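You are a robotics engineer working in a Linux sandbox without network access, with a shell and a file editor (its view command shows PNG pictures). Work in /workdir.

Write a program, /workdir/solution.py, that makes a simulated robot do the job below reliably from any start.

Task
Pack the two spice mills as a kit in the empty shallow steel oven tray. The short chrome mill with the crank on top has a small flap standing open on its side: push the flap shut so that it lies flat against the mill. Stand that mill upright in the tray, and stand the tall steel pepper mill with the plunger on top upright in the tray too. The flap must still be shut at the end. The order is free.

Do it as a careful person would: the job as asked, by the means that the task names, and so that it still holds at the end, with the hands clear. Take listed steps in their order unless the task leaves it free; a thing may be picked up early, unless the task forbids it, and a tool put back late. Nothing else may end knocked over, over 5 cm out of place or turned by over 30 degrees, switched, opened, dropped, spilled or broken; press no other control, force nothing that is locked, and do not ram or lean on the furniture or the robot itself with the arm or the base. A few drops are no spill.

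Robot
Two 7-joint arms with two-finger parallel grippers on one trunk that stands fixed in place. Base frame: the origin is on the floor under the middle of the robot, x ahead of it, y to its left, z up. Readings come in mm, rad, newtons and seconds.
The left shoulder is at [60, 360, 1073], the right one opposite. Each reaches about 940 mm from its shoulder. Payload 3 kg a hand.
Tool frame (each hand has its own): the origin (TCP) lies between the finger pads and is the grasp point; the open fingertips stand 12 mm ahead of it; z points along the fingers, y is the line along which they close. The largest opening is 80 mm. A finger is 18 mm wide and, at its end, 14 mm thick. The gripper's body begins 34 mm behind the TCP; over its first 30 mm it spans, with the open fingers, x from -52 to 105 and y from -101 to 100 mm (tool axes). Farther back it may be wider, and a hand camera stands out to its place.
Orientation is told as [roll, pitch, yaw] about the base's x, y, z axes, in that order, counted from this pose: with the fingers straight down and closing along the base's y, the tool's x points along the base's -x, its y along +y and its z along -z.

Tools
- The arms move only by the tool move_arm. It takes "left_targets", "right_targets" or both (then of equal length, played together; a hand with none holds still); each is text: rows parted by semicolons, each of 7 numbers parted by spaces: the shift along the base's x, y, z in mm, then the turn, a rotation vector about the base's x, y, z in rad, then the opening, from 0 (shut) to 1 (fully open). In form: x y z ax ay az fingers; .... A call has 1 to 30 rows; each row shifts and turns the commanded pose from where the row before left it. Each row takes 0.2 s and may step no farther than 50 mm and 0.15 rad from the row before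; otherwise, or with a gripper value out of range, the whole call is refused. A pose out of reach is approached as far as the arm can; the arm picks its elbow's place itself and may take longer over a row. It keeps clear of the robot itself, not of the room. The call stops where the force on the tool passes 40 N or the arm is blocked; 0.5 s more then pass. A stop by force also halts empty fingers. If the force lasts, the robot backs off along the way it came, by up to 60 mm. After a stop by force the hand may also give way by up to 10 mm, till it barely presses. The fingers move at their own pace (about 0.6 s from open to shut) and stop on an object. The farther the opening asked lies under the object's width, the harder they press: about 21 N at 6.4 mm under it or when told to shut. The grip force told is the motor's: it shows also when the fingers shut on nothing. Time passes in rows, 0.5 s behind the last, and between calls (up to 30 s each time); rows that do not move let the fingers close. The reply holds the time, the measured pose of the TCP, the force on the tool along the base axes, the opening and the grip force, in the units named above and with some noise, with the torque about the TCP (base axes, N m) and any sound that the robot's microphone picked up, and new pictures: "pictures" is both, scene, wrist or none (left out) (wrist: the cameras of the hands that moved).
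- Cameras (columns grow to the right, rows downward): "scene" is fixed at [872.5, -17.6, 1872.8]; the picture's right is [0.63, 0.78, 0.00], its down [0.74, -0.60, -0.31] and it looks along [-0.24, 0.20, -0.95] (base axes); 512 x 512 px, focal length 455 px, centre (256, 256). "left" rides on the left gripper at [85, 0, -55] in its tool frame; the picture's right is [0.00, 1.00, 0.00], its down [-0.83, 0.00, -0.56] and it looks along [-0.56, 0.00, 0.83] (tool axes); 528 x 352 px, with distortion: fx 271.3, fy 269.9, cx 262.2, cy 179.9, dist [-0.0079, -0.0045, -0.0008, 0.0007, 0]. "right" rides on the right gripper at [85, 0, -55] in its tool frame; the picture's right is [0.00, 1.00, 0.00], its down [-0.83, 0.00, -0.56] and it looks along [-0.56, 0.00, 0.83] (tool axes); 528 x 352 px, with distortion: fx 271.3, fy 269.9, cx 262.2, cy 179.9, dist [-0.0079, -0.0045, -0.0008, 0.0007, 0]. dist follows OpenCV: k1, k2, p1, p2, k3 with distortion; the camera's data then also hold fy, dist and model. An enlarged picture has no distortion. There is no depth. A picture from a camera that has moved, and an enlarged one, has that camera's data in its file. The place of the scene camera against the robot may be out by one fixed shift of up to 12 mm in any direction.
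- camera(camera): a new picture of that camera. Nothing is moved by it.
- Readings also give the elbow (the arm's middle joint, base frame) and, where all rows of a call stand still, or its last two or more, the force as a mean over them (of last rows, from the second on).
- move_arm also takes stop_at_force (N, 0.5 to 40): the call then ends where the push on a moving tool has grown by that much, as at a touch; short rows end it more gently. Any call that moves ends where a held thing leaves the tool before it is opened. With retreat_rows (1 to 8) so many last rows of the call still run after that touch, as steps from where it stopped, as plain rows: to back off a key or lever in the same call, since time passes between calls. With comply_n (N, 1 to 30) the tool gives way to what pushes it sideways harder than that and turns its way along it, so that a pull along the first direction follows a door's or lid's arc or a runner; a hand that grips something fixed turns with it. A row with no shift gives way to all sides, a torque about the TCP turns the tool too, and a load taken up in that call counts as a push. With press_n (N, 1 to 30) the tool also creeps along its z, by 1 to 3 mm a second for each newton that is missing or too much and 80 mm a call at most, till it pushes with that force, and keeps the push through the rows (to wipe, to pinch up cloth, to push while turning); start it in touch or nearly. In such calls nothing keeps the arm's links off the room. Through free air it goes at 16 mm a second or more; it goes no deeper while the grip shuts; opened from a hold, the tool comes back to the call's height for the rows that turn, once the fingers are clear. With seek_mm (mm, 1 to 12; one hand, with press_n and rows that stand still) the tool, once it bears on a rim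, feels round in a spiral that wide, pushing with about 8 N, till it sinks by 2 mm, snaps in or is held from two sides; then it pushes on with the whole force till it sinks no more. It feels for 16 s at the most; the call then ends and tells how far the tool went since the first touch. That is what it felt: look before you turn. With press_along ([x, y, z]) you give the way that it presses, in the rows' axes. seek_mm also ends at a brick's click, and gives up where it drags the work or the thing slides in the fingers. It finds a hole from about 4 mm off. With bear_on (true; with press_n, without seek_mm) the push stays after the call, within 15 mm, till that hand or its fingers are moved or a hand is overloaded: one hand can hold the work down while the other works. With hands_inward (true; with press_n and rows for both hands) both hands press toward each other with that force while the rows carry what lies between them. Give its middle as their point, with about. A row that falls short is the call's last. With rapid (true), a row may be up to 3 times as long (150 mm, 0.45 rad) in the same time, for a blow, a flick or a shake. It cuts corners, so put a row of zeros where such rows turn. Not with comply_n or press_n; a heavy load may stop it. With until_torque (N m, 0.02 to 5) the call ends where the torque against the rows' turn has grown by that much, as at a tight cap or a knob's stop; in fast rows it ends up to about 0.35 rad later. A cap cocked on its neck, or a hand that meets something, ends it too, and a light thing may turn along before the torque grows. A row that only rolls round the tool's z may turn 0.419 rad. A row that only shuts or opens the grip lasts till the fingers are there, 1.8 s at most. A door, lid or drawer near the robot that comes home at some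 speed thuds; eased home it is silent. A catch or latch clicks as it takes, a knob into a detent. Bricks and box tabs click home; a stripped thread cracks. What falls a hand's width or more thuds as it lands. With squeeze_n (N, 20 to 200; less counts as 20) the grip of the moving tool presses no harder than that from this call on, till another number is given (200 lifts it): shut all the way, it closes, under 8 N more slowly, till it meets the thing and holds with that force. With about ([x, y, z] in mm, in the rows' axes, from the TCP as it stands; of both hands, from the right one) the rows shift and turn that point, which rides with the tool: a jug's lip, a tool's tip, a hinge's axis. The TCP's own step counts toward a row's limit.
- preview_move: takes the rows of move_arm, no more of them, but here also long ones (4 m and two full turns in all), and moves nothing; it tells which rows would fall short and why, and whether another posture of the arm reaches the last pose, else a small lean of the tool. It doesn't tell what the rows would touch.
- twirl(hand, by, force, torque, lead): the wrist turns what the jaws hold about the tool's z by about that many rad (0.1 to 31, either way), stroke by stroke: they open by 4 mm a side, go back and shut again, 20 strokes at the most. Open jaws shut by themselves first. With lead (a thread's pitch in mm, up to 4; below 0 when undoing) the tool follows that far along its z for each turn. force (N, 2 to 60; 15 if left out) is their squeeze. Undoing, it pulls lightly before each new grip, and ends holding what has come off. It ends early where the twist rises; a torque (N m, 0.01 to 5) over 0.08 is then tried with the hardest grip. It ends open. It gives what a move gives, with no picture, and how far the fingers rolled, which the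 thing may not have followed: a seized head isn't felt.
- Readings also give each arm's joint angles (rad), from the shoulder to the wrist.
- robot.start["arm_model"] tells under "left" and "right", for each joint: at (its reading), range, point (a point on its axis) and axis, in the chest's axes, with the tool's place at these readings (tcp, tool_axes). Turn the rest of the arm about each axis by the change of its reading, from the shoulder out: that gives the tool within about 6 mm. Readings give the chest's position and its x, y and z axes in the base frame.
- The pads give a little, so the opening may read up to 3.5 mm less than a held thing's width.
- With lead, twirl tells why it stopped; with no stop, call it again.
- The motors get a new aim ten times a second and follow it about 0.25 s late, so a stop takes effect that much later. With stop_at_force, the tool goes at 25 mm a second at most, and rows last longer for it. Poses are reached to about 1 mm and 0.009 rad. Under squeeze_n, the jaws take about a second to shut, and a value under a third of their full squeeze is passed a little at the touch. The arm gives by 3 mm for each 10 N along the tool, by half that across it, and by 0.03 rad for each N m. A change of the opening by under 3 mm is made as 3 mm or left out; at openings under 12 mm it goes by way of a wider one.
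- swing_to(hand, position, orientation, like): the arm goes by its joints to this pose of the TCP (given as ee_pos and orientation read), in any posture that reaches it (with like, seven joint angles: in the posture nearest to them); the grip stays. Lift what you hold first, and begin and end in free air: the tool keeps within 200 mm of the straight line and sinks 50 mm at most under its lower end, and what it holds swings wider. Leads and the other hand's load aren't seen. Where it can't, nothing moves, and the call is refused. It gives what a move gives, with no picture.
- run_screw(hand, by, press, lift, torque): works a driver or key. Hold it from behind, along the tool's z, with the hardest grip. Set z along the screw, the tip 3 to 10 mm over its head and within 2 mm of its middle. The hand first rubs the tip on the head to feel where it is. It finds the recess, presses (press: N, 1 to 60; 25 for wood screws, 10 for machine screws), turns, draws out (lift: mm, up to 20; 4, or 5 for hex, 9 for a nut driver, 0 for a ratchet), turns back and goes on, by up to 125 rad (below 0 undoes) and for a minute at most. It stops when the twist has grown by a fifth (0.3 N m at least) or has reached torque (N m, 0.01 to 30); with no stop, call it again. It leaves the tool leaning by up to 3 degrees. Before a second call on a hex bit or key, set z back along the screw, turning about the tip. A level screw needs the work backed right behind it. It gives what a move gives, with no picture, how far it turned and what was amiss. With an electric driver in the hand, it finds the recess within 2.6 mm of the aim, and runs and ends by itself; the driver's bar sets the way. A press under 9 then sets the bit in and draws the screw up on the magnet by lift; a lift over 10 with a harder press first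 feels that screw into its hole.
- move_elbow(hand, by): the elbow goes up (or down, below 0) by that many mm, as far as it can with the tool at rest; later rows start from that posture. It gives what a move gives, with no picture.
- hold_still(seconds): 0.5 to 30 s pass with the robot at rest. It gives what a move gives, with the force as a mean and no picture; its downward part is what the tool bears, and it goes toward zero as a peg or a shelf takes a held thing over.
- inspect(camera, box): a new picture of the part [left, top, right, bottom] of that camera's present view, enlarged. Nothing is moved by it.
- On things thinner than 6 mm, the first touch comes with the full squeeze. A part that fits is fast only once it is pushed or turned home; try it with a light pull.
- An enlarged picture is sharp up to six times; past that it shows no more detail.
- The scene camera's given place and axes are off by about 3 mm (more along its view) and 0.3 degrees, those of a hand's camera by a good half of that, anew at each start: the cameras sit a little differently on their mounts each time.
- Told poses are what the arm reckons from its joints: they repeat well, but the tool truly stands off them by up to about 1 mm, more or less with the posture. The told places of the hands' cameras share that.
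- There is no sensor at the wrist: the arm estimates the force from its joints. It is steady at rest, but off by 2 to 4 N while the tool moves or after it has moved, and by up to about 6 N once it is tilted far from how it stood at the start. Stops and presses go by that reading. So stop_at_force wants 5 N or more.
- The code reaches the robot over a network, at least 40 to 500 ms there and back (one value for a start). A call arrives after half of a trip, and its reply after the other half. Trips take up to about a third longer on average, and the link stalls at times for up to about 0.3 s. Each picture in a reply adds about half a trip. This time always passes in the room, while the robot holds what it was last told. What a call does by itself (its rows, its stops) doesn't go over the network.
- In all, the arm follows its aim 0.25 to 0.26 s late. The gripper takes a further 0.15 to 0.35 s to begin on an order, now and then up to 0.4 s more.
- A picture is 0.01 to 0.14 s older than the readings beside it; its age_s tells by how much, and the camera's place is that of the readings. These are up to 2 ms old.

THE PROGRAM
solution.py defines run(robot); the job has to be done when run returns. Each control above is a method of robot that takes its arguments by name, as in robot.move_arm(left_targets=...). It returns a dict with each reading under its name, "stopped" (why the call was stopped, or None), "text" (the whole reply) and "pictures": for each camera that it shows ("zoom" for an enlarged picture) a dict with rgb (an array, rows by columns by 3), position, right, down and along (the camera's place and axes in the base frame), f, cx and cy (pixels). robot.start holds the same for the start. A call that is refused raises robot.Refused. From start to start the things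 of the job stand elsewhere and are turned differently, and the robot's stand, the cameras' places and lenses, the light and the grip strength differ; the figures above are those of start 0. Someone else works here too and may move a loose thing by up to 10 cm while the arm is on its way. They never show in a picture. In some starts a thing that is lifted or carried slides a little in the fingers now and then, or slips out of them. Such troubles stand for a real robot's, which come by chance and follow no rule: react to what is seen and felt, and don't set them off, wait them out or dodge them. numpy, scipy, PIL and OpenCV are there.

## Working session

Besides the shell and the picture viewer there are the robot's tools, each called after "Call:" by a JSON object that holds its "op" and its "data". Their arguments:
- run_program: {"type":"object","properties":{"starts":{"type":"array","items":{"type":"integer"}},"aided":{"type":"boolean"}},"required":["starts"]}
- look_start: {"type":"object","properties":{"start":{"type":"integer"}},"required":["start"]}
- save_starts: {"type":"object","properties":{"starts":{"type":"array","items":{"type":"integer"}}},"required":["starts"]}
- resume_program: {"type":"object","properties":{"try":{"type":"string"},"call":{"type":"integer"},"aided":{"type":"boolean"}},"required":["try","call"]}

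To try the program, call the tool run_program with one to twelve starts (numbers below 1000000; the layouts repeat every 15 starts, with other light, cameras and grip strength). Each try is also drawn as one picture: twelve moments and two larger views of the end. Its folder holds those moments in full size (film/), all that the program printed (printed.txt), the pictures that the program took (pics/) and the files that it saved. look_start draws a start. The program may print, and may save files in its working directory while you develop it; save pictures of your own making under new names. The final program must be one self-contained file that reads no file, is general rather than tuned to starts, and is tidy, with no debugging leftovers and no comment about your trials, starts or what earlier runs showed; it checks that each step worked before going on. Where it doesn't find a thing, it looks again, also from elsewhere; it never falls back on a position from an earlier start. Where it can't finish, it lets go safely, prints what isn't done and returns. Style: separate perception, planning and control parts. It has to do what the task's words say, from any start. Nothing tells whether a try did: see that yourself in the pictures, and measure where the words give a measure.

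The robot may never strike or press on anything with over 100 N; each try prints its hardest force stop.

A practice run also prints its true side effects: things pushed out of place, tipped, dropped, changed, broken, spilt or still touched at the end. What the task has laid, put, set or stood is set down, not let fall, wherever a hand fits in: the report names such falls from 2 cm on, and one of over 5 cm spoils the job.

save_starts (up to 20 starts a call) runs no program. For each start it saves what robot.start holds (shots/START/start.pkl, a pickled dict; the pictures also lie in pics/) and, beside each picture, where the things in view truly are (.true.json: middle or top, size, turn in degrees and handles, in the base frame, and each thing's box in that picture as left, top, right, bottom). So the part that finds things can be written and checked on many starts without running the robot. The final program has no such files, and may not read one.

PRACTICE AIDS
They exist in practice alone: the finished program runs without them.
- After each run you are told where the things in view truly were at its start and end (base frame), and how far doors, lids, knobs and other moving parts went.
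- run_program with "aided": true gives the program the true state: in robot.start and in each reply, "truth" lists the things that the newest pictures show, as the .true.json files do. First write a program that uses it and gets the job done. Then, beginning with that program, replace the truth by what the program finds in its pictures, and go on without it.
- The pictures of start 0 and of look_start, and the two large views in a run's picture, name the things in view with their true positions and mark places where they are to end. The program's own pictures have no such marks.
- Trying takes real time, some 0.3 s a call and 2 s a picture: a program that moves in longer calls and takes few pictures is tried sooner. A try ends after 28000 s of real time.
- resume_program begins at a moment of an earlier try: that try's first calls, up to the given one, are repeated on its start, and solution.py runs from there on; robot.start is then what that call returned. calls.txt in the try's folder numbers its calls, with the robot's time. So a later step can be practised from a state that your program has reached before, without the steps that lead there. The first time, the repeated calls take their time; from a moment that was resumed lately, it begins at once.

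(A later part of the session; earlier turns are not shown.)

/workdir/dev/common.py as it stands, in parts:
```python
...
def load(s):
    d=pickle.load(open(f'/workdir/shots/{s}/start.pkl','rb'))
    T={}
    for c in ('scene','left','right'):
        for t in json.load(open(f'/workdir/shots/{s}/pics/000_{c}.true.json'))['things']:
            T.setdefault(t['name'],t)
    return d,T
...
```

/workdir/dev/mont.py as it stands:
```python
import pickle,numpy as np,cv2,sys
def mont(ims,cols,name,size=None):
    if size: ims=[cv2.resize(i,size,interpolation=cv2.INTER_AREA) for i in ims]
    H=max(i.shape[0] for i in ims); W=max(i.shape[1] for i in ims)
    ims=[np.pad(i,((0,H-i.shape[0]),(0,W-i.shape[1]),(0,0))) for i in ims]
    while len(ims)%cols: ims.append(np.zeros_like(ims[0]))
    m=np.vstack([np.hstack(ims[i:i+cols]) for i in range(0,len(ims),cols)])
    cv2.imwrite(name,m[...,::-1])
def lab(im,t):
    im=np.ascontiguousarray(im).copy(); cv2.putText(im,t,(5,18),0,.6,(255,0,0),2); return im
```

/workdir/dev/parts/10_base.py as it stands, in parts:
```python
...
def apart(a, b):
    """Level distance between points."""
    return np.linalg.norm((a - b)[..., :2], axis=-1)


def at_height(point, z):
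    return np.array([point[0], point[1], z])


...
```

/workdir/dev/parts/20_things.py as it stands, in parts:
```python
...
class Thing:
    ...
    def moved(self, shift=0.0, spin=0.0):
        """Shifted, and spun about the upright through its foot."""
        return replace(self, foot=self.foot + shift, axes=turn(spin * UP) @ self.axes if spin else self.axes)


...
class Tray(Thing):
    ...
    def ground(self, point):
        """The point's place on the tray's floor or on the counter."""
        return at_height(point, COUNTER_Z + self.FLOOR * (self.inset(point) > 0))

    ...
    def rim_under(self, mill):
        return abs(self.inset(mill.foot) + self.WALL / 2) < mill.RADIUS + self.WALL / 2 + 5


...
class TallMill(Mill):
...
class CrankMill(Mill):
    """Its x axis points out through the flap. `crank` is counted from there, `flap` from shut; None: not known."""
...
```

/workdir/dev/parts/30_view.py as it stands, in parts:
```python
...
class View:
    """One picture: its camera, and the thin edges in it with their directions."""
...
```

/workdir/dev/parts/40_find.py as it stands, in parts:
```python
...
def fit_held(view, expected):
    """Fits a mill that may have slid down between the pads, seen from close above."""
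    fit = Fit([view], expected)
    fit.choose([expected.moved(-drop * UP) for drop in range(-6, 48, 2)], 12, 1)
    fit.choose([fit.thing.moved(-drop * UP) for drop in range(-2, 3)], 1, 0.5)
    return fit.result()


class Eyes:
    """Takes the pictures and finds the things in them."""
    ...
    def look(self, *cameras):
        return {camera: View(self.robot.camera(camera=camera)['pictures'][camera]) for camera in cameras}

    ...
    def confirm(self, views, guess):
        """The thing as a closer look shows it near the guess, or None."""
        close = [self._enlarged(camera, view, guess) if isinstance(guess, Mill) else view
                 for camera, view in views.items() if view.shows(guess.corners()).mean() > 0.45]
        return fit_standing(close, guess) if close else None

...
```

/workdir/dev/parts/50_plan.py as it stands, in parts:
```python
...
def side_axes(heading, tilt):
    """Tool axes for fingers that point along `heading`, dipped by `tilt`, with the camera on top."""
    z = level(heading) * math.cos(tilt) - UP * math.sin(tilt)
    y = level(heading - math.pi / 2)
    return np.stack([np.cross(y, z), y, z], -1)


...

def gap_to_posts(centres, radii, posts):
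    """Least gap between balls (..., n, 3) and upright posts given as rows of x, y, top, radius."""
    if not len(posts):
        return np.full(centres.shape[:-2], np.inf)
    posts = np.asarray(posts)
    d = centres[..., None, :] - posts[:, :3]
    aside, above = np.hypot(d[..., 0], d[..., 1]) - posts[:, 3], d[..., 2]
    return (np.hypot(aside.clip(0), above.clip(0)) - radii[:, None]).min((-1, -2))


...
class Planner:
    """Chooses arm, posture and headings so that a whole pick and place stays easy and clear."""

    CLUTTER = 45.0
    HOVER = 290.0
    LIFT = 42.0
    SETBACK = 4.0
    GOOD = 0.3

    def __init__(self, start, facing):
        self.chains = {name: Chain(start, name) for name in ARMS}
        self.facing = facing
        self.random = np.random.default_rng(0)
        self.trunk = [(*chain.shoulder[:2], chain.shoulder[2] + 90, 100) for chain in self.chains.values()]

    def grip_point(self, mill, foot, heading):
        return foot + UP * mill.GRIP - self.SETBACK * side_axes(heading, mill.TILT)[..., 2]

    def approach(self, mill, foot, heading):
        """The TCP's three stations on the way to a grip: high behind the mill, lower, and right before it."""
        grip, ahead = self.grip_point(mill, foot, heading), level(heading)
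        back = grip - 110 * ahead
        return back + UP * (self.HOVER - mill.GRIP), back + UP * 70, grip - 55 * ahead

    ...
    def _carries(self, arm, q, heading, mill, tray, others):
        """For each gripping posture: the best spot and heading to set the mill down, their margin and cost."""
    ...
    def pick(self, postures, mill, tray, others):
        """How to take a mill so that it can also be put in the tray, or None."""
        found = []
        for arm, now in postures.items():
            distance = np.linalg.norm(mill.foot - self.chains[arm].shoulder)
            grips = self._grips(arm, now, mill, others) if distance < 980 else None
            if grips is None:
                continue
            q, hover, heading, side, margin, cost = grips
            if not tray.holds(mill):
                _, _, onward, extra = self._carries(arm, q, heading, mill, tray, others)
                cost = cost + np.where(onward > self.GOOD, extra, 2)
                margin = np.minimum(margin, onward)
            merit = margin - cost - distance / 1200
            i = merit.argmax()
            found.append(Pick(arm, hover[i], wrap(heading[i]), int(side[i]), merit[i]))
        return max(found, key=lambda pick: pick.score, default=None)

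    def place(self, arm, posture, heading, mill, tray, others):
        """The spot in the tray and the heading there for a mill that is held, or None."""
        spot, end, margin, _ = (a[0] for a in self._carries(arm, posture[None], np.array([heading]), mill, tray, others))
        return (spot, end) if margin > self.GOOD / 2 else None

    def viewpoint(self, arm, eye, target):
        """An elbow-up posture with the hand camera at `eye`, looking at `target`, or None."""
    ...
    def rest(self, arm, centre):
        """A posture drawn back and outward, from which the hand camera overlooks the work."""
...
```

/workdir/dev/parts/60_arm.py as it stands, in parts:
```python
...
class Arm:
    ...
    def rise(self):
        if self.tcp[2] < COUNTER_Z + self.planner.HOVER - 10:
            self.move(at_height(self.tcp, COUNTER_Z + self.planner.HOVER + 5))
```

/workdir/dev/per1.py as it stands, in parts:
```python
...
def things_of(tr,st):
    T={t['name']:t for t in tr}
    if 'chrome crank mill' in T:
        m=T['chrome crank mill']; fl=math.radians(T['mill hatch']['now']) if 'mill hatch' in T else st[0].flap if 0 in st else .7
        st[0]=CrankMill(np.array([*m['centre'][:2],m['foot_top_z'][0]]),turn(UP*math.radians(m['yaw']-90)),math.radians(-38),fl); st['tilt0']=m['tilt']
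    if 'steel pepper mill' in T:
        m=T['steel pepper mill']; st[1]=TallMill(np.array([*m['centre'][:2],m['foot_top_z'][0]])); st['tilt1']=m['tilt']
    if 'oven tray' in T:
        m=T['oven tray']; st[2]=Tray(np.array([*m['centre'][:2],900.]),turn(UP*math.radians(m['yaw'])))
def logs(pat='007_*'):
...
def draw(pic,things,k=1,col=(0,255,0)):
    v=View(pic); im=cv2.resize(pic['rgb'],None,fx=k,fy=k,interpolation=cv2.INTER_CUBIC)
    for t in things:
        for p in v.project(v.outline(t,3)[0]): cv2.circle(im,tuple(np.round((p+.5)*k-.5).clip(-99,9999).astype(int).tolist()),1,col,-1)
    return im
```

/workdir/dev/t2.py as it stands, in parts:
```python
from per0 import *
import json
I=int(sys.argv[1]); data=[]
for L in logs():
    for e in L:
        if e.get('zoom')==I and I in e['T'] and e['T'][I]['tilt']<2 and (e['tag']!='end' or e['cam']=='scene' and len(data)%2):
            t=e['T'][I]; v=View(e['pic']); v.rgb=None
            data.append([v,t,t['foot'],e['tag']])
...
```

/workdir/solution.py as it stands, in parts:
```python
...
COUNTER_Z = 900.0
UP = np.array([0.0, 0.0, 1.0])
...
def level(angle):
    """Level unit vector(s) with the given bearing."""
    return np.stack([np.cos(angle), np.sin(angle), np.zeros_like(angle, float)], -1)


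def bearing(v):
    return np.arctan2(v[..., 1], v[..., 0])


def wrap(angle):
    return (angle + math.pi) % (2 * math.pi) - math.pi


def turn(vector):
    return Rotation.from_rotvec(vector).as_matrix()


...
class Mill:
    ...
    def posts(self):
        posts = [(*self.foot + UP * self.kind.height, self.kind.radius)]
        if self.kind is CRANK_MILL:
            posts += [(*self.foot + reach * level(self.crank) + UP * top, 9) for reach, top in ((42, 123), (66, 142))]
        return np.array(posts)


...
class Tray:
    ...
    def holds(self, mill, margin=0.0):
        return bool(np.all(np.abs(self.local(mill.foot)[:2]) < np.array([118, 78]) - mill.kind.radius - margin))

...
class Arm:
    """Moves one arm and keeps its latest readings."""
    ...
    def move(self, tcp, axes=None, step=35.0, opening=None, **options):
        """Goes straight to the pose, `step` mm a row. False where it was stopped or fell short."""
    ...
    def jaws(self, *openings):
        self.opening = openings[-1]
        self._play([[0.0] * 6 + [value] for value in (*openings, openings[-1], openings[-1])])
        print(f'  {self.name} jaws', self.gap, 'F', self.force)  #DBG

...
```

```bash
cd /workdir/dev; cat > parts/70_job.py <<'E'


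class Setback(Exception):
    """A step didn't work out. The job goes on from a new look."""


class Transfer:
    """One go at a mill: reach it, shut its flap, grip it, carry it to the tray and stand it there."""

    LEG = 55.0
    PAST_FLAP = 10.5

    def __init__(self, eyes, planner, arm, pick, mill, tray, others):
        self.eyes, self.planner, self.arm, self.pick = eyes, planner, arm, pick
        self.mill, self.tray, self.others = mill, tray, others
        self.way_out = []
        self.gripped = None
        self.in_air = False
        self.slide = 0.0

    def run(self):
        try:
            self._reach()
            self._take()
            if not self.tray.holds(self.mill):
                self._carry()
        finally:
            self._let_go()

    def _require(self, condition, trouble):
        if not condition:
            raise Setback(f'{self.mill.name}: {trouble}')

    # looking

    def _view(self):
        return self.eyes.look(self.arm.name)[self.arm.name]

    def _sight(self, leeway):
        """Finds the standing mill anew with the hand's own camera."""
        mill = self.eyes.confirm(self.eyes.look(self.arm.name), self.mill)
        self._require(mill and apart(mill.foot, self.mill.foot) < leeway
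                      and abs(wrap(mill.yaw - self.mill.yaw)) < math.radians(11), 'it is not where it was seen')
        self.mill = mill

    def _others_moved(self, views, own):
        """Follows the other mill. One that is hidden counts as unmoved."""
        before = self.others
        self.others = [self.eyes.confirm(views, other)
                       or self.eyes.mill(views, type(other), other.foot, 140, self.tray, [own]) or other
                       for other in before]
        return any(apart(a.foot, b.foot) > 20 for a, b in zip(before, self.others))

    def _tray_moved(self, views):
        before = self.tray
        self.tray = self.eyes.tray(views, before.foot, 190) or before
        return apart(before.foot, self.tray.foot) > 12 or abs(math.sin(before.yaw - self.tray.yaw)) > 0.1

    def _carried(self, mill):
        """Where a mill that stood so at the grip is now, if it hasn't slid."""
        _, tcp, axes = self.gripped
        rotation = self.arm.axes @ axes.T
        return replace(mill, foot=self.arm.tcp + rotation @ (mill.foot - tcp), axes=rotation @ mill.axes)

    def _hanging(self):
        return self._carried(self.mill).moved(-self.slide * UP)

    def _clearance(self):
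        foot = self._hanging().foot
        return foot[2] - self.tray.ground(foot)[2]

    def _holding(self):
        return self.arm.gap > self.mill.WIDTH - 12

    def _sits_well(self):
        """Measures how far the mill has slid down between the pads."""
        expected = self._carried(self.gripped[0])
        seen = self._holding() and fit_held(self._view(), expected)
        if seen:
            slide = expected.foot[2] - seen.foot[2]
            self.slide = slide if slide > 3 else 0.0
        return bool(seen) and self.slide < 22

    # moving

    def _reach(self):
        """Brings the open jaws before the mill, with a new look at each station."""
        arm, heading = self.arm, self.pick.heading
        axes = side_axes(heading, self.mill.TILT)
        self._require(arm.swing(self.pick.posture), 'the arm did not get there')
        self._sight(22)
        self._require(not self._others_moved(self.eyes.look(*CAMERAS), self.mill), 'the other mill was moved')
        for station, step in ((1, 30), (2, 20)):
            point = self.planner.approach(self.mill, self.mill.foot, heading)[station]
            self.way_out = [Planner.RETREAT[1]] * (station - 1)
            self._require(arm.move(point + self.PAST_FLAP * self.pick.flap_side * axes[:, 1], axes, step),
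                          'the way to it is blocked')
            self._sight(15)

    def _take(self):
        """Pushes the flap in with one finger, where there is one, and closes the jaws on the mill."""
        arm, heading = self.arm, self.pick.heading
        axes, grip = side_axes(heading, self.mill.TILT), self.planner.grip_point(self.mill, self.mill.foot, heading)
        path = [(grip, 12)]
        if self.pick.flap_side:
            outward = self.pick.flap_side * axes[:, 1]
            slant = level(heading) * math.cos(self.mill.yaw - heading)
            path = [(grip + self.PAST_FLAP * outward + 42 * slant, 12), (grip - 7 * outward + 25 * slant, 3),
                    (grip + 1.7 * outward, 4)]
            self.mill = replace(self.mill, flap=0.0)
        self.way_out = Planner.RETREAT
        for point, step in path:
            self._require(arm.move(point, axes, step), 'the fingers were stopped')
        arm.jaws(0.0)
        self._require(abs(arm.gap - self.mill.WIDTH) < 4, f'the jaws read {arm.gap:.0f} mm')
        seen = fit_held(self._view(), self.mill)
        self._require(seen, 'it is not seen between the fingers')
        self.gripped = (seen, arm.tcp, arm.axes)

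    def _carry(self):
        """Takes the mill to a place in the tray, following the tray if that is moved; failing that, back again."""
        place = None
        for _ in range(5):
            views = self.eyes.look(*CAMERAS)
            if not self._tray_moved(views) and place and self._lower():
                return
            self._others_moved(views, self._hanging())
            place = self.planner.place(self.arm.name, self.arm.posture, self.arm.heading, self._hanging(),
                                       self.tray, self.others)
            if place is None:
                break
            self._travel(*place)
        if self.in_air:
            self._travel(self.mill.foot, self.pick.heading)
        self._require(False, 'no place for it was found in the tray')

    def _travel(self, foot, heading):
        """Carries the mill just above the rim, checking the hold after each leg and making up for any sliding."""
        arm, self.in_air = self.arm, True
        for _ in range(25):
            goal = self.planner.grip_point(self.mill, at_height(foot, COUNTER_Z + Planner.LIFT + self.slide), heading)
            swing = wrap(heading - arm.heading)
            legs = math.ceil(max(apart(goal, arm.tcp) / self.LEG, abs(swing) / 0.4, 1))
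            if goal[2] - arm.tcp[2] > 5:
                done, legs = arm.move(at_height(arm.tcp, goal[2]), step=10), 0
            else:
                done = arm.move(arm.tcp + (goal - arm.tcp) / legs, side_axes(arm.heading + swing / legs, self.mill.TILT), 12)
            well = self._sits_well()
            self._require(self._holding(), 'it slipped out of the fingers')
            if done and legs == 1:
                return
            self._require(done and well or self.tray.rim_under(self._hanging()), 'it does not sit well in the fingers')
        self._require(False, 'it could not be carried there')

    def _lower(self):
        """Sets the mill down by touch. False where it comes to rest on something higher than the ground."""
        for _ in range(3):
            self.arm.move(self.arm.tcp - UP * (self._clearance() + 6), step=2, stop_at_force=7)
            self._sits_well()
            if self._clearance() < 4 or not self._holding():
                self.in_air = False
                return True
        return False

    def _let_go(self):
        """Stands down what is held, opens the jaws and backs out at the height at which the hand passes the crank."""
        arm = self.arm
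        if self.in_air and self._holding():
            self._lower()
        if arm.opening < 1:
            stood = self.gripped and self._holding()
            arm.jaws(0.75, 0.85, 1.0)
            if stood:
                low = self.planner.grip_point(self.mill, self.tray.ground(self._hanging().foot), arm.heading)[2]
                if arm.tcp[2] > low + 3:
                    arm.move(at_height(arm.tcp, low), step=4, stop_at_force=10)
        for back, up in self.way_out:
            arm.move(arm.tcp - back * level(arm.heading) + up * UP, step=12 + up / 5)
        arm.rise()


class Job:
    """Looks, packs the next mill that isn't packed, and looks again, until both are seen to be."""

    ROUNDS = 9
    KINDS = (CrankMill, TallMill)

    def __init__(self, robot):
        scene = View(robot.start['pictures']['scene'])
        self.centre = scene.eye + scene.axes[2] * (COUNTER_Z - scene.eye[2]) / scene.axes[2, 2]
        self.eyes = Eyes(robot)
        self.planner = Planner(robot.start, bearing(self.centre))
        self.arms = {name: Arm(robot, name, self.planner) for name in ARMS}
        self.rests = {name: self.planner.rest(name, self.centre) for name in ARMS}

    def run(self):
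        for remaining in range(self.ROUNDS, -1, -1):
            tray, mills = self._survey()
            faults = self._faults(tray, mills)
            if not (faults and tray and remaining and self._pack_next(tray, mills)):
                break
        print('Not done: ' + '; '.join(faults) if faults else 'Done: both mills stand in the tray, the flap is shut.')

    def _park(self):
        for name, arm in self.arms.items():
            arm.rise()
            arm.swing(self.rests[name])

    def _lookouts(self):
        """Parks the arms; then, each time it is asked for more, puts a hand camera over another part of the work."""
        self._park()
        yield
        for name, aside in (('left', 130), ('left', 380), ('right', -130), ('right', -380)):
            target = self.centre + aside * level(self.planner.facing + math.pi / 2)
            posture = self.planner.viewpoint(name, target - 240 * level(self.planner.facing) + 450 * UP, target)
            if posture is not None:
                self.arms[name].swing(posture)
                yield
                self._park()

    def _survey(self):
        """The tray (or None) and the mills that are found standing, by kind."""
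        tray, mills = None, {}
        for _ in self._lookouts():
            views = self.eyes.look(*CAMERAS)
            tray = tray or self.eyes.tray(views, self.centre, 390)
            for kind in self.KINDS[::-1]:
                mill = mills.get(kind) or self.eyes.mill(views, kind, self.centre, 590, tray, mills.values())
                if mill:
                    mills[kind] = mill
            if tray and len(mills) == len(self.KINDS):
                break
        self._park()
        return tray, mills

    def _faults(self, tray, mills):
        faults = [] if tray else ['the tray was not found']
        for kind in self.KINDS:
            if kind not in mills:
                faults.append(f'the {kind.name} was not found standing')
                continue
            if mills[kind].flap_open:
                faults.append('the flap is open')
            if not (tray and tray.holds(mills[kind])):
                faults.append(f'the {kind.name} is not in the tray')
        return faults

    def _pack_next(self, tray, mills):
        """Has a go at the first mill that needs it and can be reached. False where there is none."""
        self.planner.facing = bearing(tray.foot)
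        for kind in self.KINDS:
            mill = mills.get(kind)
            if mill is None or tray.holds(mill) and not mill.flap_open:
                continue
            others = [other for other in mills.values() if other is not mill]
            pick = self.planner.pick({name: arm.posture for name, arm in self.arms.items()}, mill, tray, others)
            if pick:
                try:
                    Transfer(self.eyes, self.planner, self.arms[pick.arm], pick, mill, tray, others).run()
                except Setback as setback:
                    print(f'{setback}; looking again.')
                return True
        return False


def run(robot):
    Job(robot).run()
E
python3 - <<'E'
s=open('parts/50_plan.py').read()
s=s.replace("""    SETBACK = 4.0
""","""    SHORT = 4.0
    RETREAT = ((55.0, 0.0), (55.0, 70.0))
""").replace("self.SETBACK","self.SHORT")
s=s.replace('''        """How to take a mill so that it can also be put in the tray, or None."""
        found = []
''','''        """How to take a mill so that it can also be put in the tray, or None."""
        found, others = [], posts_of(others)
''').replace('''        spot, end, margin, _ = (a[0] for a in self._carries(arm, posture[None], np.array([heading]), mill, tray, others))
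''','''        best = self._carries(arm, posture[None], np.array([heading]), mill, tray, posts_of(others))
        spot, end, margin, _ = (a[0] for a in best)
''').replace('''def gap_to_posts(''','''def posts_of(mills):
    return np.array([post for mill in mills for post in mill.posts()])


def gap_to_posts(''')
open('parts/50_plan.py','w').write(s)
E
cat > dbg_tail.py <<'E'


# DEV ONLY
import builtins, time as _t
_F = open('dbg.txt', 'w')
np.set_printoptions(precision=1, suppress=True, linewidth=200)
def _s(x):
    if isinstance(x, Thing):
        t = f'{type(x).__name__}{x.foot} y{math.degrees(x.yaw):.0f}'
        return t + (f' c{math.degrees(x.crank):.0f} f{math.degrees(x.flap or 0):.0f}' if getattr(x, 'crank', None) is not None else '')
    if isinstance(x, Pick): return f'Pick {x.arm} h{math.degrees(x.heading):.0f} side{x.flap_side} sc{x.score:.2f} q{(x.posture*100).round()}'
    if isinstance(x, (tuple, list)): return '(' + ', '.join(map(_s, x)) + ')'
    if isinstance(x, dict): return _s(list(x.values()))
    return f'{x:.2f}' if isinstance(x, float) else str(x)
def _log(*a): builtins.print(*a, file=_F, flush=True)
def _wrap(cls, name, fmt):
    f = getattr(cls, name)
    def g(self, *a, **k):
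        t = _t.process_time(); r = f(self, *a, **k); _log(fmt(self, a, r), f'[{_t.process_time() - t:.1f}s]' if _t.process_time() - t > 1 else ''); return r
    setattr(cls, name, g)
_wrap(Fit, 'result', lambda s, a, r: f'    fit {(s.scores*100).round()} {_s(r) if r else "NO " + _s(s.thing)}')
_wrap(Arm, 'move', lambda s, a, r: f'  {s.name} move {s.tcp} err {np.linalg.norm(s.tcp - a[0]):.1f} gap {s.gap} {"STOP " + s.stopped[:150] if s.stopped else ""}')
_wrap(Arm, 'jaws', lambda s, a, r: f'  {s.name} jaws {s.gap}')
_wrap(Planner, 'pick', lambda s, a, r: _s(r))
_wrap(Planner, 'place', lambda s, a, r: 'place ' + _s(r))
_wrap(Job, '_survey', lambda s, a, r: 'SURVEY ' + _s(r))
_wrap(Transfer, '_sits_well', lambda s, a, r: f'  held {r} slide {s.slide:.0f} clear {s._clearance():.1f}')
def print(*a): _log('PRINT', *a); builtins.print(*a)
E
cat > build.sh <<'E'
cd /workdir/dev; cat parts/*.py > final.py
if [ "$1" = final ]; then cp final.py ../solution.py; else cat final.py dbg_tail.py > ../solution.py; fi
python3 -c "import ast;ast.parse(open('/workdir/solution.py').read())"; python3 -m pyflakes final.py 2>/dev/null; wc -l final.py
E
bash build.sh; cd /workdir; python3 - <<'E'
import pickle,time,os
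os.chdir('/tmp')
exec(open('/workdir/solution.py').read())
import sys; sys.path.insert(0,'/workdir/dev')
from common import load
for s in (0,1,11):
    d,T=load(s); m=T['chrome crank mill']; 
    A=CrankMill(np.array([*m['centre'][:2],900.]),turn(UP*math.radians(m['yaw']-90)),-.66,.7)
    b=T.get('steel pepper mill') or T['pepper mill barrel']; B=TallMill(np.array([*b['centre'][:2],900.]))
    tr=Tray(np.array([*T['oven tray']['centre'][:2],900.])).moved(spin=math.radians(T['oven tray']['yaw']))
    P=Planner(d,bearing(tr.foot)); post={n:P.rest(n,tr.foot) for n in ARMS}
    for M,O in ((A,B),(B,A)):
        t=time.time(); print(_s(P.pick(post,M,tr,[O])),time.time()-t)
E
```

```text
1022 final.py
Pick left h47 side1 sc0.27 q[ -88.  -68.  103.  240.  -86.   57. -145.] 3.447579860687256
Pick right h-3 side0 sc0.20 q[  29.   -5.   -6.  208. -220.   34.  -85.] 11.689326047897339
Pick right h9 side1 sc0.19 q[ -65.  -77.  145.  210.  -53.   29. -171.] 5.955174922943115
Pick right h-15 side0 sc0.29 q[  39.  -36.   -6.  243. -190.   62. -104.] 7.748534440994263
Pick left h-20 side1 sc0.08 q[-154.   -1.  -27.  200.   97.  192.   94.] 2.1469624042510986
Pick left h76 side0 sc0.33 q[-153.  -90.  169.  169.  -45.  131. -146.] 7.811600208282471
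```

Call:
{"op": "run_program", "data": {"starts": [2701,0,11]}}

```text
start 2701: the program ran to its end; ended at 166 s after 140 calls; force stops 0; side effects: none; picture: runs/008_start2701/film.png
truly, at the start (base frame, mm): mill hatch middle [561.0, 154.0, 972.0], turned to 40.0 degrees (shut 0.0, open 40.0); chrome crank mill middle [555.0, 191.0, 957.0], turned 9.0 degrees; oven tray middle [626.0, -3.0, 909.0], turned 167.0 degrees; steel pepper mill middle [700.0, -260.0, 944.0], turned -90.0 degrees; pepper mill plunger middle [700.0, -260.0, 1092.0], slid to -0.0 (shut 0.0, open 16.0); pepper mill barrel middle [700.0, -260.0, 1026.0], turned -90.0 degrees; mill crank middle [538.0, 161.0, 1023.0], turned to -0.0 degrees (shut 0.0, open 360.0); spice grater middle [827.0, 325.0, 947.0], turned -93.0 degrees; cinnamon stick middle [853.0, 137.0, 942.0], turned -148.0 degrees; steel vanilla cup middle [865.0, -18.0, 953.0], turned -90.0 degrees
truly, at the end (base frame, mm): mill hatch middle [577.0, 14.0, 982.0], turned to 0.0 degrees (shut 0.0, open 40.0); chrome crank mill middle [577.0, 38.0, 961.0], turned 0.0 degrees; oven tray middle [626.0, -3.0, 909.0], turned 167.0 degrees; steel pepper mill middle [698.0, 11.0, 948.0], turned -104.0 degrees
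truly, parts that move: mill hatch turns from 0 (shut) to 40 (open) degrees: 40 at the start, -0 to 40 on the way, 0 at the end; pepper mill plunger slides from 0 (shut) to 16 (open) mm: -0 at the start, -0 to -0 on the way, -0 at the end; mill crank turns from 0 (shut) to 360 (open) degrees: -0 at the start, -0 to -0 on the way, -0 at the end; dial turns from 0 (shut) to 355 (open) degrees: 0 at the start, 0 to 0 on the way, 0 at the end
Done: both mills stand in the tray, the flap is shut.

start 0: the program ran to its end; ended at 377 s after 314 calls; force stops 0; side effects: none; picture: runs/008_start0/film.png
truly, at the start (base frame, mm): mill hatch middle [692.0, 359.0, 972.0], turned to 40.0 degrees (shut 0.0, open 40.0); chrome crank mill middle [665.0, 385.0, 957.0], turned 47.0 degrees; oven tray middle [725.0, 155.0, 909.0], turned -93.0 degrees; steel pepper mill middle [800.0, -210.0, 944.0], turned -90.0 degrees; mill crank middle [670.0, 350.0, 1023.0], turned to -0.0 degrees (shut 0.0, open 360.0); pepper mill plunger middle [800.0, -210.0, 1092.0], slid to -0.0 (shut 0.0, open 16.0); pepper mill barrel middle [800.0, -210.0, 1026.0], turned -90.0 degrees
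truly, at the end (base frame, mm): mill hatch middle [747.0, 203.0, 982.0], turned to 0.0 degrees (shut 0.0, open 40.0); chrome crank mill middle [730.0, 221.0, 961.0], turned 42.0 degrees; oven tray middle [725.0, 155.0, 909.0], turned -93.0 degrees; steel pepper mill middle [722.0, 92.0, 948.0], turned -75.0 degrees
truly, parts that move: mill hatch turns from 0 (shut) to 40 (open) degrees: 40 at the start, -0 to 40 on the way, 0 at the end; mill crank turns from 0 (shut) to 360 (open) degrees: -0 at the start, -0 to -0 on the way, -0 at the end; pepper mill plunger slides from 0 (shut) to 16 (open) mm: -0 at the start, -0 to -0 on the way, -0 at the end; dial turns from 0 (shut) to 355 (open) degrees: 0 at the start, 0 to 0 on the way, 0 at the end
crank mill: it does not sit well in the fingers; looking again.
crank mill: no place for it was found in the tray; looking again.
Done: both mills stand in the tray, the flap is shut.

start 11: the program ran to its end; ended at 166 s after 134 calls; force stops 0; side effects: none; picture: runs/008_start11/film.png
truly, at the start (base frame, mm): mill hatch middle [229.0, 741.0, 972.0], turned to 40.0 degrees (shut 0.0, open 40.0); chrome crank mill middle [242.0, 776.0, 957.0], turned -20.0 degrees; oven tray middle [420.0, 430.0, 909.0], turned 119.0 degrees; steel pepper mill middle [679.0, 311.0, 944.0], turned -45.0 degrees; mill crank middle [212.0, 758.0, 1023.0], turned to -0.0 degrees (shut 0.0, open 360.0); spice grater middle [354.0, 815.0, 947.0], turned -48.0 degrees; pepper mill plunger middle [679.0, 311.0, 1092.0], slid to -0.0 (shut 0.0, open 16.0); pastry brush middle [208.0, 1078.0, 906.0], turned 50.0 degrees
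truly, at the end (base frame, mm): mill hatch middle [398.0, 480.0, 982.0], turned to 0.0 degrees (shut 0.0, open 40.0); chrome crank mill middle [414.0, 497.0, 961.0], turned -44.0 degrees; oven tray middle [420.0, 430.0, 909.0], turned 119.0 degrees; steel pepper mill middle [450.0, 373.0, 948.0], turned -45.0 degrees
truly, parts that move: mill hatch turns from 0 (shut) to 40 (open) degrees: 40 at the start, -0 to 40 on the way, 0 at the end; mill crank turns from 0 (shut) to 360 (open) degrees: -0 at the start, -0 to -0 on the way, 0 at the end; pepper mill plunger slides from 0 (shut) to 16 (open) mm: -0 at the start, -0 to -0 on the way, -0 at the end; top utensil cabinet drawer slides from 0 (shut) to 475 (open) mm: 0 at the start, 0 to 0 on the way, 0 at the end; dial turns from 0 (shut) to 355 (open) degrees: 0 at the start, 0 to 0 on the way, 0 at the end
Done: both mills stand in the tray, the flap is shut.
```

```bash
cd /workdir; cut -c1-170 runs/008_start0/dbg.txt | head -130
```

```text
    fit [80. 83. 75.] Tray[727.  154.9 900. ] y86 
    fit [85. 69. 76.] TallMill[ 801.1 -211.6  900. ] y0 
    fit [73. 60. 54.] CrankMill[665.8 384.9 900. ] y-44 c-38 f40 
SURVEY (Tray[727.  154.9 900. ] y86, (TallMill[ 801.1 -211.6  900. ] y0, CrankMill[665.8 384.9 900. ] y-44 c-38 f40)) [10.2s]
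Pick left h46 side1 sc0.27 q[ -88.  -69.  102.  241.  -87.   53. -145.] [2.2s]
    fit [71.] CrankMill[662.3 384.9 900. ] y-44 c-38 f40 
    fit [86. 74.] TallMill[ 800.7 -210.7  900. ] y0 
  left move [ 591.   296.1 1038. ] err 0.5 gap 79.9  
    fit [64.] CrankMill[662.3 384.9 900. ] y-45 c-38 f40 
  left move [628.9 335.5 967.6] err 0.8 gap 79.9  
    fit [70.] CrankMill[662.3 384.9 900. ] y-45 c-38 f40 
  left move [666.5 374.2 969.2] err 0.9 gap 79.9  
  left move [654.7 386.5 968.6] err 0.5 gap 79.9  
  left move [661.2 381.1 968.6] err 0.4 gap 79.9  
  left jaws 46.9 
    fit [62.] CrankMill[664.3 392.4 893. ] y-45 c-38 f0 
    fit [80. 72.] Tray[725.6 156.2 900. ] y86 
    fit [87. 75.] TallMill[ 800.8 -210.7  900. ] y0 
place ([729.9 218.  904. ], 0.73) 
  left move [ 660.8  381.  1009.3] err 1.3 gap 50.5  
    fit [41.] NO CrankMill[663.2 392.7 903.5] y-45 c-38 f0 
  held False slide 0 clear 40.5 
  left move [661.4 381.5 986.7] err 23.9 gap 47.2 STOP stopped in row 14 (left hand): the force on the tool changed by as much as was asked; the commanded pose now lies o
    fit [61.] CrankMill[665.  389.7 901.9] y-45 c-38 f0 
  held True slide 9 clear 8.9 
  left move [661.8 380.4 985.7] err 13.9 gap 46.9 STOP stopped in row 3 (left hand): the force on the tool changed by as much as was asked; the commanded pose now lies on
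    fit [66.] CrankMill[666.4 388.5 901.9] y-45 c-38 f0 
  held True slide 8 clear 8.9 
  left move [661.6 380.8 985.2] err 14.4 gap 46.9 STOP stopped in row 3 (left hand): the force on the tool changed by as much as was asked; the commanded pose now lies on
    fit [75.] CrankMill[665.3 388.6 902.4] y-45 c-38 f0 
  held True slide 7 clear 9.4 
  left jaws 79.9 
  left move [661.3 381.2 969. ] err 0.7 gap 79.9  
  left move [622.8 340.9 968.5] err 0.9 gap 79.9  
  left move [ 585.3  301.8 1039.4] err 1.2 gap 79.9  
  left move [ 585.5  301.  1194.4] err 1.0 gap 79.9  
PRINT crank mill: it does not sit well in the fingers; looking again.
    fit [81. 82. 75.] Tray[726.9 154.8 900. ] y86 
    fit [85. 70. 75.] TallMill[ 801.1 -211.6  900. ] y0 
    fit [76. 60. 50.] CrankMill[674.5 375.4 900. ] y-34 c-38 f10 
SURVEY (Tray[726.9 154.8 900. ] y86, (TallMill[ 801.1 -211.6  900. ] y0, CrankMill[674.5 375.4 900. ] y-34 c-38 f10)) [9.2s]
Pick left h56 side1 sc0.25 q[ -98.  -51.  123.  220.  -91.   90. -134.] [2.5s]
    fit [72.] CrankMill[671.  375.4 900. ] y-34 c-38 f10 
    fit [86. 74.] TallMill[ 800.7 -210.6  900. ] y0 
  left move [ 616.3  275.5 1037.8] err 0.7 gap 79.9  
    fit [63.] CrankMill[670.5 374.4 900. ] y-34 c-38 f10 
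  left move [646.6 319.6 968.1] err 0.4 gap 79.9  
    fit [68.] CrankMill[671.5 375.4 900. ] y-37 c-38 f10 
  left move [676.2 364.3 968.5] err 0.8 gap 79.9  
  left move [663.6 375.9 968.8] err 1.1 gap 79.9  
  left move [670.7 370.4 968.8] err 1.0 gap 79.9  
  left jaws 46.9 
    fit [56.] CrankMill[672.5 383.4 891. ] y-37 c-38 f0 
    fit [72. 71.] Tray[726.1 156.  900. ] y86 
    fit [86. 75.] TallMill[ 800.8 -210.7  900. ] y0 
place ([730.4 217.9 904. ], 0.73) 
  left move [ 670.4  370.8 1009.4] err 1.0 gap 46.9  
    fit [93.] CrankMill[670.8 377.4 933.7] y-37 c-38 f0 
  held True slide 0 clear 40.7 
  left move [ 685.6  332.3 1010.1] err 1.1 gap 46.9  
    fit [94.] CrankMill[685.8 338.  936.4] y-40 c-38 f0 
  held True slide 0 clear 41.4 
  left move [ 699.4  293.6 1010.1] err 0.4 gap 46.9  
    fit [93.] CrankMill[700.1 298.4 936.3] y-44 c-38 f0 
  held True slide 0 clear 41.4 
  left move [ 713.2  254.3 1010.2] err 0.4 gap 46.9  
    fit [86.] CrankMill[714.  259.3 936.4] y-47 c-38 f0 
  held True slide 0 clear 37.5 
  left move [ 727.6  215.9 1010.3] err 0.5 gap 46.9  
    fit [88.] CrankMill[729.3 220.9 935.6] y-51 c-38 f0 
  held True slide 0 clear 37.6 
    fit [62. 69.] Tray[725.7 155.5 900. ] y86 
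  left move [727.7 215.1 978.7] err 12.0 gap 46.9 STOP stopped in row 18 (left hand): the force on the tool changed by as much as was asked; the commanded pose now lies o
    fit [85.] CrankMill[729.5 220.7 904. ] y-51 c-38 f0 
  held True slide 0 clear 6.0 
  left move [727.4 214.9 978.6] err 11.9 gap 46.9 STOP stopped in row 3 (left hand): the force on the tool changed by as much as was asked; the commanded pose now lies on
    fit [86.] CrankMill[729.2 220.5 903.9] y-51 c-38 f0 
  held True slide 0 clear 5.9 
  left move [727.2 214.4 978.4] err 11.7 gap 46.9 STOP stopped in row 3 (left hand): the force on the tool changed by as much as was asked; the commanded pose now lies on
    fit [85.] CrankMill[728.9 220.1 903.7] y-51 c-38 f0 
  held True slide 0 clear 5.7 
    fit [86. 75.] TallMill[ 800.8 -210.7  900. ] y0 
place ([730.  217.4 904. ], 0.73) 
  left move [ 727.7  215.6 1009.8] err 1.4 gap 46.9  
    fit [90.] CrankMill[729.2 220.8 936.1] y-51 c-38 f0 
  held True slide 0 clear 37.1 
  left move [ 727.1  214.8 1010.7] err 0.4 gap 46.9  
    fit [90.] CrankMill[728.1 219.9 936.9] y-51 c-38 f0 
  held True slide 0 clear 38.0 
    fit [62. 69.] Tray[725.6 155.5 900. ] y86 
  left move [727.5 214.3 978.7] err 12.0 gap 46.9 STOP stopped in row 19 (left hand): the force on the tool changed by as much as was asked; the commanded pose now lies o
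    fit [86.] CrankMill[729.1 219.6 903.9] y-51 c-38 f0 
  held True slide 0 clear 6.0 
  left move [727.2 213.9 978.6] err 11.9 gap 46.9 STOP stopped in row 3 (left hand): the force on the tool changed by as much as was asked; the commanded pose now lies on
    fit [86.] CrankMill[729.1 219.9 902.9] y-51 c-38 f0 
  held True slide 0 clear 5.9 
  left move [727.2 213.9 978.5] err 11.8 gap 46.9 STOP stopped in row 3 (left hand): the force on the tool changed by as much as was asked; the commanded pose now lies on
    fit [87.] CrankMill[729.1 219.4 903.8] y-51 c-38 f0 
  held True slide 0 clear 5.8 
    fit [86. 76.] TallMill[ 800.7 -210.8  900. ] y0 
place ([729.4 217.4 904. ], 0.73) 
  left move [ 726.7  215.  1010.6] err 1.2 gap 46.9  
    fit [90.] CrankMill[728.1 219.5 935.8] y-51 c-38 f0 
  held True slide 0 clear 37.9 
  left move [ 726.9  214.8 1009.8] err 0.6 gap 46.9  
    fit [89.] CrankMill[728.7 220.3 935.1] y-51 c-38 f0 
  held True slide 0 clear 37.1 
    fit [62. 67.] Tray[725.6 155.5 900. ] y86 
  left move [727.6 214.4 978.6] err 11.9 gap 46.9 STOP stopped in row 19 (left hand): the force on the tool changed by as much as was asked; the commanded pose now lies o
    fit [87.] CrankMill[729.1 219.9 903.9] y-51 c-38 f0 
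  held True slide 0 clear 5.9 
  left move [727.5 214.3 978.6] err 11.9 gap 46.9 STOP stopped in row 3 (left hand): the force on the tool changed by as much as was asked; the commanded pose now lies on
    fit [87.] CrankMill[729.  219.8 903.9] y-51 c-38 f0 
  held True slide 0 clear 5.9 
  left move [727.4 214.3 978.6] err 11.9 gap 46.9 STOP stopped in row 3 (left hand): the force on the tool changed by as much as was asked; the commanded pose now lies on
    fit [87.] CrankMill[728.9 219.8 903.9] y-51 c-38 f0 
  held True slide 0 clear 5.9 
    fit [86. 75.] TallMill[ 800.7 -210.9  900. ] y0 
place ([729.4 217.4 904. ], 0.73) 
  left move [ 726.8  214.6 1009.5] err 1.1 gap 46.9  
    fit [92.] CrankMill[728.2 220.  934.8] y-51 c-38 f0 
  held True slide 0 clear 36.8 
  left move [ 726.9  214.9 1010.5] err 0.3 gap 46.9  
    fit [89.] CrankMill[728.2 220.4 936.8] y-51 c-38 f0 
  held True slide 0 clear 37.8 
    fit [61. 68.] Tray[725.7 155.7 900. ] y86 
  left move [726.9 214.6 978.7] err 12.0 gap 46.9 STOP stopped in row 19 (left hand): the force on the tool changed by as much as was asked; the commanded pose now lies o
    fit [88.] CrankMill[728.3 220.1 904. ] y-51 c-38 f0 
  held True slide 0 clear 6.0 
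  left move [726.9 214.6 978.7] err 12.0 gap 46.9 STOP stopped in row 3 (left hand): the force on the tool changed by as much as was asked; the commanded pose now lies on
```

```bash
cd /workdir; cut -c1-150 runs/008_start2701/dbg.txt | sed -n 14,52p
```

```text
  right move [553.  181.2 968.4] err 0.2 gap 80.1  
  right move [550.8 198.5 968.4] err 0.2 gap 80.1  
  right move [552.4 190.4 968.4] err 0.3 gap 80.1  
  right jaws 46.9 
    fit [80.] CrankMill[554.9 193.4 901. ] y-82 c-38 f0 
    fit [71. 44.] Tray[632.2  -4.9 900. ] y168 
    fit [87. 62.] TallMill[ 706.4 -263.7  900. ] y0 
place ([577.7  35.9 904. ], -0.01) 
  right move [ 552.4  190.4 1010.1] err 0.4 gap 46.9  
    fit [76.] CrankMill[554.5 193.6 943.5] y-82 c-38 f0 
  held True slide 0 clear 41.5 
  right move [ 558.9  138.6 1010.4] err 0.8 gap 46.9  
    fit [78.] CrankMill[562.3 141.5 941.8] y-85 c-38 f0 
  held True slide 0 clear 41.8 
  right move [ 566.8   87.5 1010.2] err 0.5 gap 46.9  
    fit [71.] CrankMill[569.3  90.3 943.6] y-88 c-38 f0 
  held True slide 0 clear 37.6 
  right move [ 574.2   36.2 1010.5] err 0.4 gap 46.9  
    fit [79.] CrankMill[577.8  38.9 941.9] y-91 c-38 f0 
  held True slide 0 clear 37.9 
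    fit [56. 50. 53.] Tray[631.5   1.  900. ] y168 
  right move [574.3  35.7 972.4] err 5.8 gap 46.9 STOP stopped in row 22 (right hand): the force on the tool changed by as much as was asked; the comm
    fit [78.] CrankMill[577.9  38.4 903.8] y-91 c-38 f0 
  held True slide 0 clear -0.2 
  right jaws 79.9 
  right move [519.2  36.3 972.4] err 0.4 gap 79.9  
  right move [ 463.5   36.1 1041.5] err 1.2 gap 79.9  
  right move [ 464.1   35.9 1195.5] err 0.8 gap 79.9  
    fit [74. 65. 62.] Tray[631.3  -4.9 900. ] y168 
    fit [87. 61. 75.] TallMill[ 703.4 -263.9  900. ] y0 
    fit [77. 56. 56.] CrankMill[579.3  35.8 904. ] y-90 c-38 f0 
SURVEY (Tray[631.3  -4.9 900. ] y168, (TallMill[ 703.4 -263.9  900. ] y0, CrankMill[579.3  35.8 904. ] y-90 c-38 f0)) [9.0s]
Pick left h-90 side0 sc-0.69 q[ 56.  61.  -7. 124. 149. 105. 138.] [5.6s]
    fit [69.] TallMill[ 699.4 -262.9  900. ] y0 
    fit [23. 55.] NO CrankMill[579.3  35.8 904. ] y-91 c-38 f0 
    fit [19. 21.] NO CrankMill[507.3 -32.2 904. ] y117 c-38 f10 
    fit [13. 19.] NO CrankMill[451.3  31.8 900. ] y-54 c-38 f0 
    fit [18. 16.] NO CrankMill[443.3  71.8 900. ] y-58 c-38 f0 
    fit [23.  8.] NO CrankMill[ 591.3 -112.2  900. ] y-178 c-38 f0 
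```

```bash
cd /workdir; ls runs/008_start0/pics | head -60 | tr '\n' ' '; sed -n 20,50p runs/008_start0/calls.txt | tr '\n' ';'; cat runs/008_start0/pics/$(ls runs/008_start0/pics | grep json | sed -n 20p) | head -c 700
```

```text
000_left.json 000_left.png 000_right.json 000_right.png 000_scene.json 000_scene.png 009_scene.json 009_scene.png 010_left.json 010_left.png 011_right.json 011_right.png 012_zoom.json 012_zoom.png 014_zoom.json 014_zoom.png 015_zoom.json 015_zoom.png 016_zoom.json 016_zoom.png 017_zoom.json 017_zoom.png 018_zoom.json 018_zoom.png 025_left.json 025_left.png 026_zoom.json 026_zoom.png 027_scene.json 027_scene.png 028_left.json 028_left.png 029_right.json 029_right.png 030_zoom.json 030_zoom.png 031_zoom.json 031_zoom.png 033_left.json 033_left.png 034_zoom.json 034_zoom.png 037_left.json 037_left.png 043_left.json 043_left.png 044_scene.json 044_scene.png 045_left.json 045_left.png 046_right.json 046_right.png 047_zoom.json 047_zoom.png 048_zoom.json 048_zoom.png 051_left.json 051_left.png 053_left.json 053_left.png 20 31.9 s camera;21 32.2 s inspect;22 32.6 s camera;23 32.9 s camera;24 33.2 s camera;25 33.6 s inspect;26 33.9 s inspect;27 36.0 s move_arm;28 36.1 s camera;29 36.5 s inspect;30 38.5 s move_arm;31 38.7 s camera;32 40.6 s move_arm;33 42.5 s move_arm;34 43.8 s move_arm;35 45.7 s move_arm;36 46.0 s camera;37 46.6 s camera;38 46.9 s camera;39 47.2 s camera;40 49.0 s inspect;41 49.3 s inspect;42 52.0 s move_arm;43 52.2 s camera;44 56.1 s move_arm;45 56.4 s camera;46 58.1 s move_arm;47 58.4 s camera;48 60.1 s move_arm;49 60.3 s camera;50 62.9 s move_arm;{"position": [575.3, 279.5, 1136.4], "right": [0.7156, -0.6985, -0.0033], "down": [-0.5676, -0.5787, -0.5856], "along": [0.4071, 0.421, -0.8106], "f": 271.3, "cx": 262.2, "cy": 179.9, "fy":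 269.9, "dist": [-0.0079, -0.0045, -0.0008, 0.0007, 0], "model": "radial", "age_s": 0.054}
```

```bash
cd /workdir/dev; cat > pv.py <<'E'
import sys,cv2,glob
from mont import *
run=sys.argv[1]; ims=[]
for n in sys.argv[2:]:
    for f in sorted(glob.glob(f'/workdir/runs/{run}/pics/{int(n):03d}_*.png')):
        im=cv2.imread(f)[...,::-1]
        if im.shape[0]>360: im=cv2.resize(im,(int(im.shape[1]*352/im.shape[0]),352),interpolation=cv2.INTER_AREA)
        ims.append(lab(im,f.split('/')[-1][:-4]))
mont(ims,3,'/workdir/dev/a.png')
E
ls ../runs/008_start0/pics | grep png | sed -n 30,36p | tr '\n' ' '; python3 pv.py 008_start0 37 43 51 53 55 57
```

```text
053_left.png 056_left.png 058_left.png 069_scene.png 070_left.png 071_right.png 072_zoom.png 
```

View /workdir/dev/a.png

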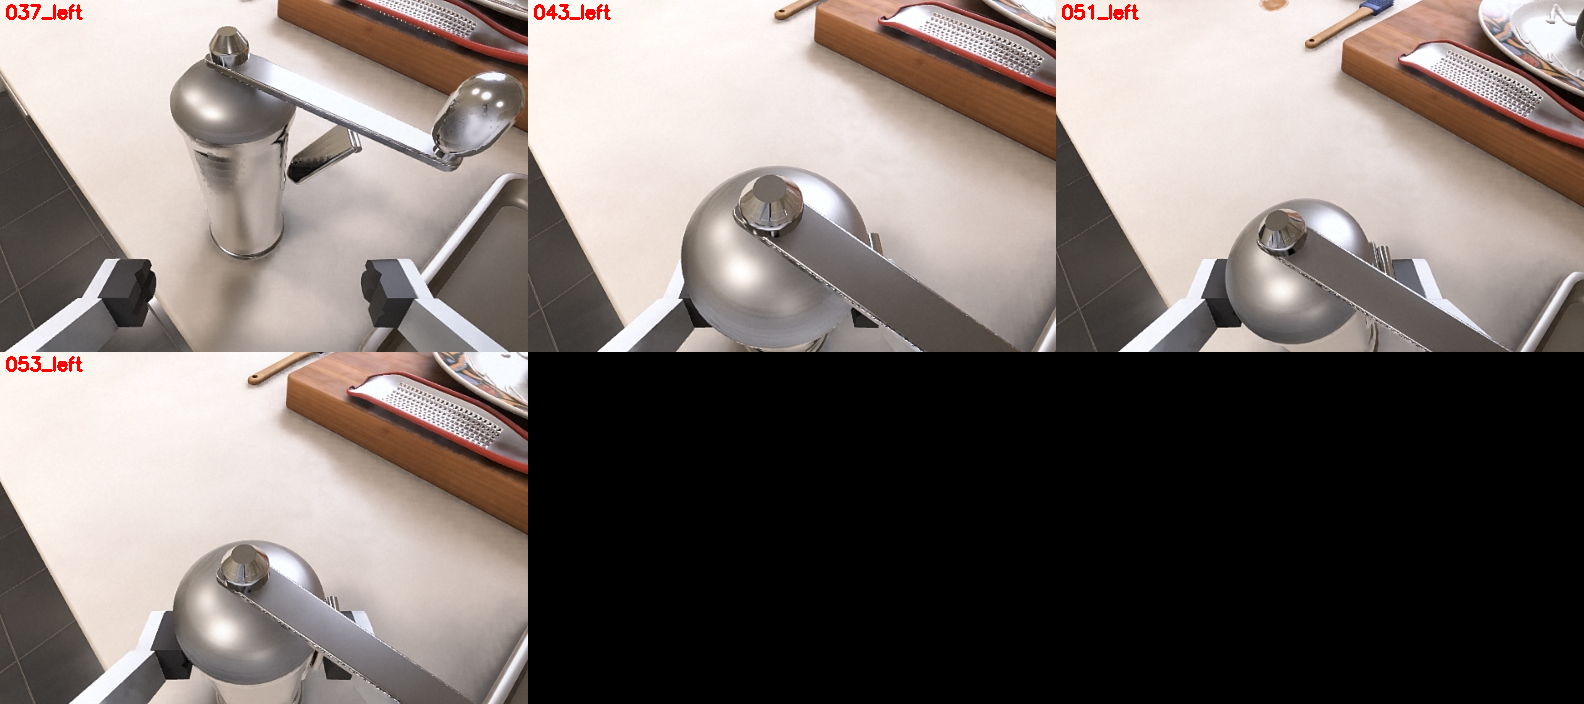

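```bash
cd /workdir/dev; python3 - <<'E'
s=open('per1.py').read()
s=s.replace("turn(UP*math.radians(m['yaw'])))","turn(UP*math.radians(m['yaw'])))")
s+='''
import json
def rp(run,n):
    f=glob.glob(f'/workdir/runs/{run}/pics/{n:03d}_*.png')[0]; p=json.load(open(f[:-3]+'json')); p['rgb']=cv2.imread(f)[...,::-1].copy(); return p
def CM(x,y,z,yaw,c=-38,f=0): return CrankMill(np.array([x,y,z],float),turn(UP*math.radians(yaw)),None if c is None else math.radians(c),None if f is None else math.radians(f))
'''
open('per1.py','w').write(s)
E
cat > t8.py <<'E'
from per1 import *
ims=[]
for n,z in ((43,900),(51,941)):
    p=rp('008_start0',n); v=View(p)
    for c in (-38,None):
        ex=CM(662.3,384.9,z,-45,c,0 if c else None); r=fit_held(v,ex); print(n,c,r and r.foot)
        ims.append(draw(p,[r or ex]))
    ims.append(np.clip(np.linalg.norm(v.edges,axis=2)*255,0,255).astype(np.uint8)[...,None].repeat(3,2))
mont(ims,3,'a.png')
E
python3 t8.py
```

```text
43 -38 [663.8 392.9 893. ]
43 None [666.3 392.4 889. ]
51 -38 [661.8 388.9 921. ]
51 None [661.3 389.4 919. ]
```

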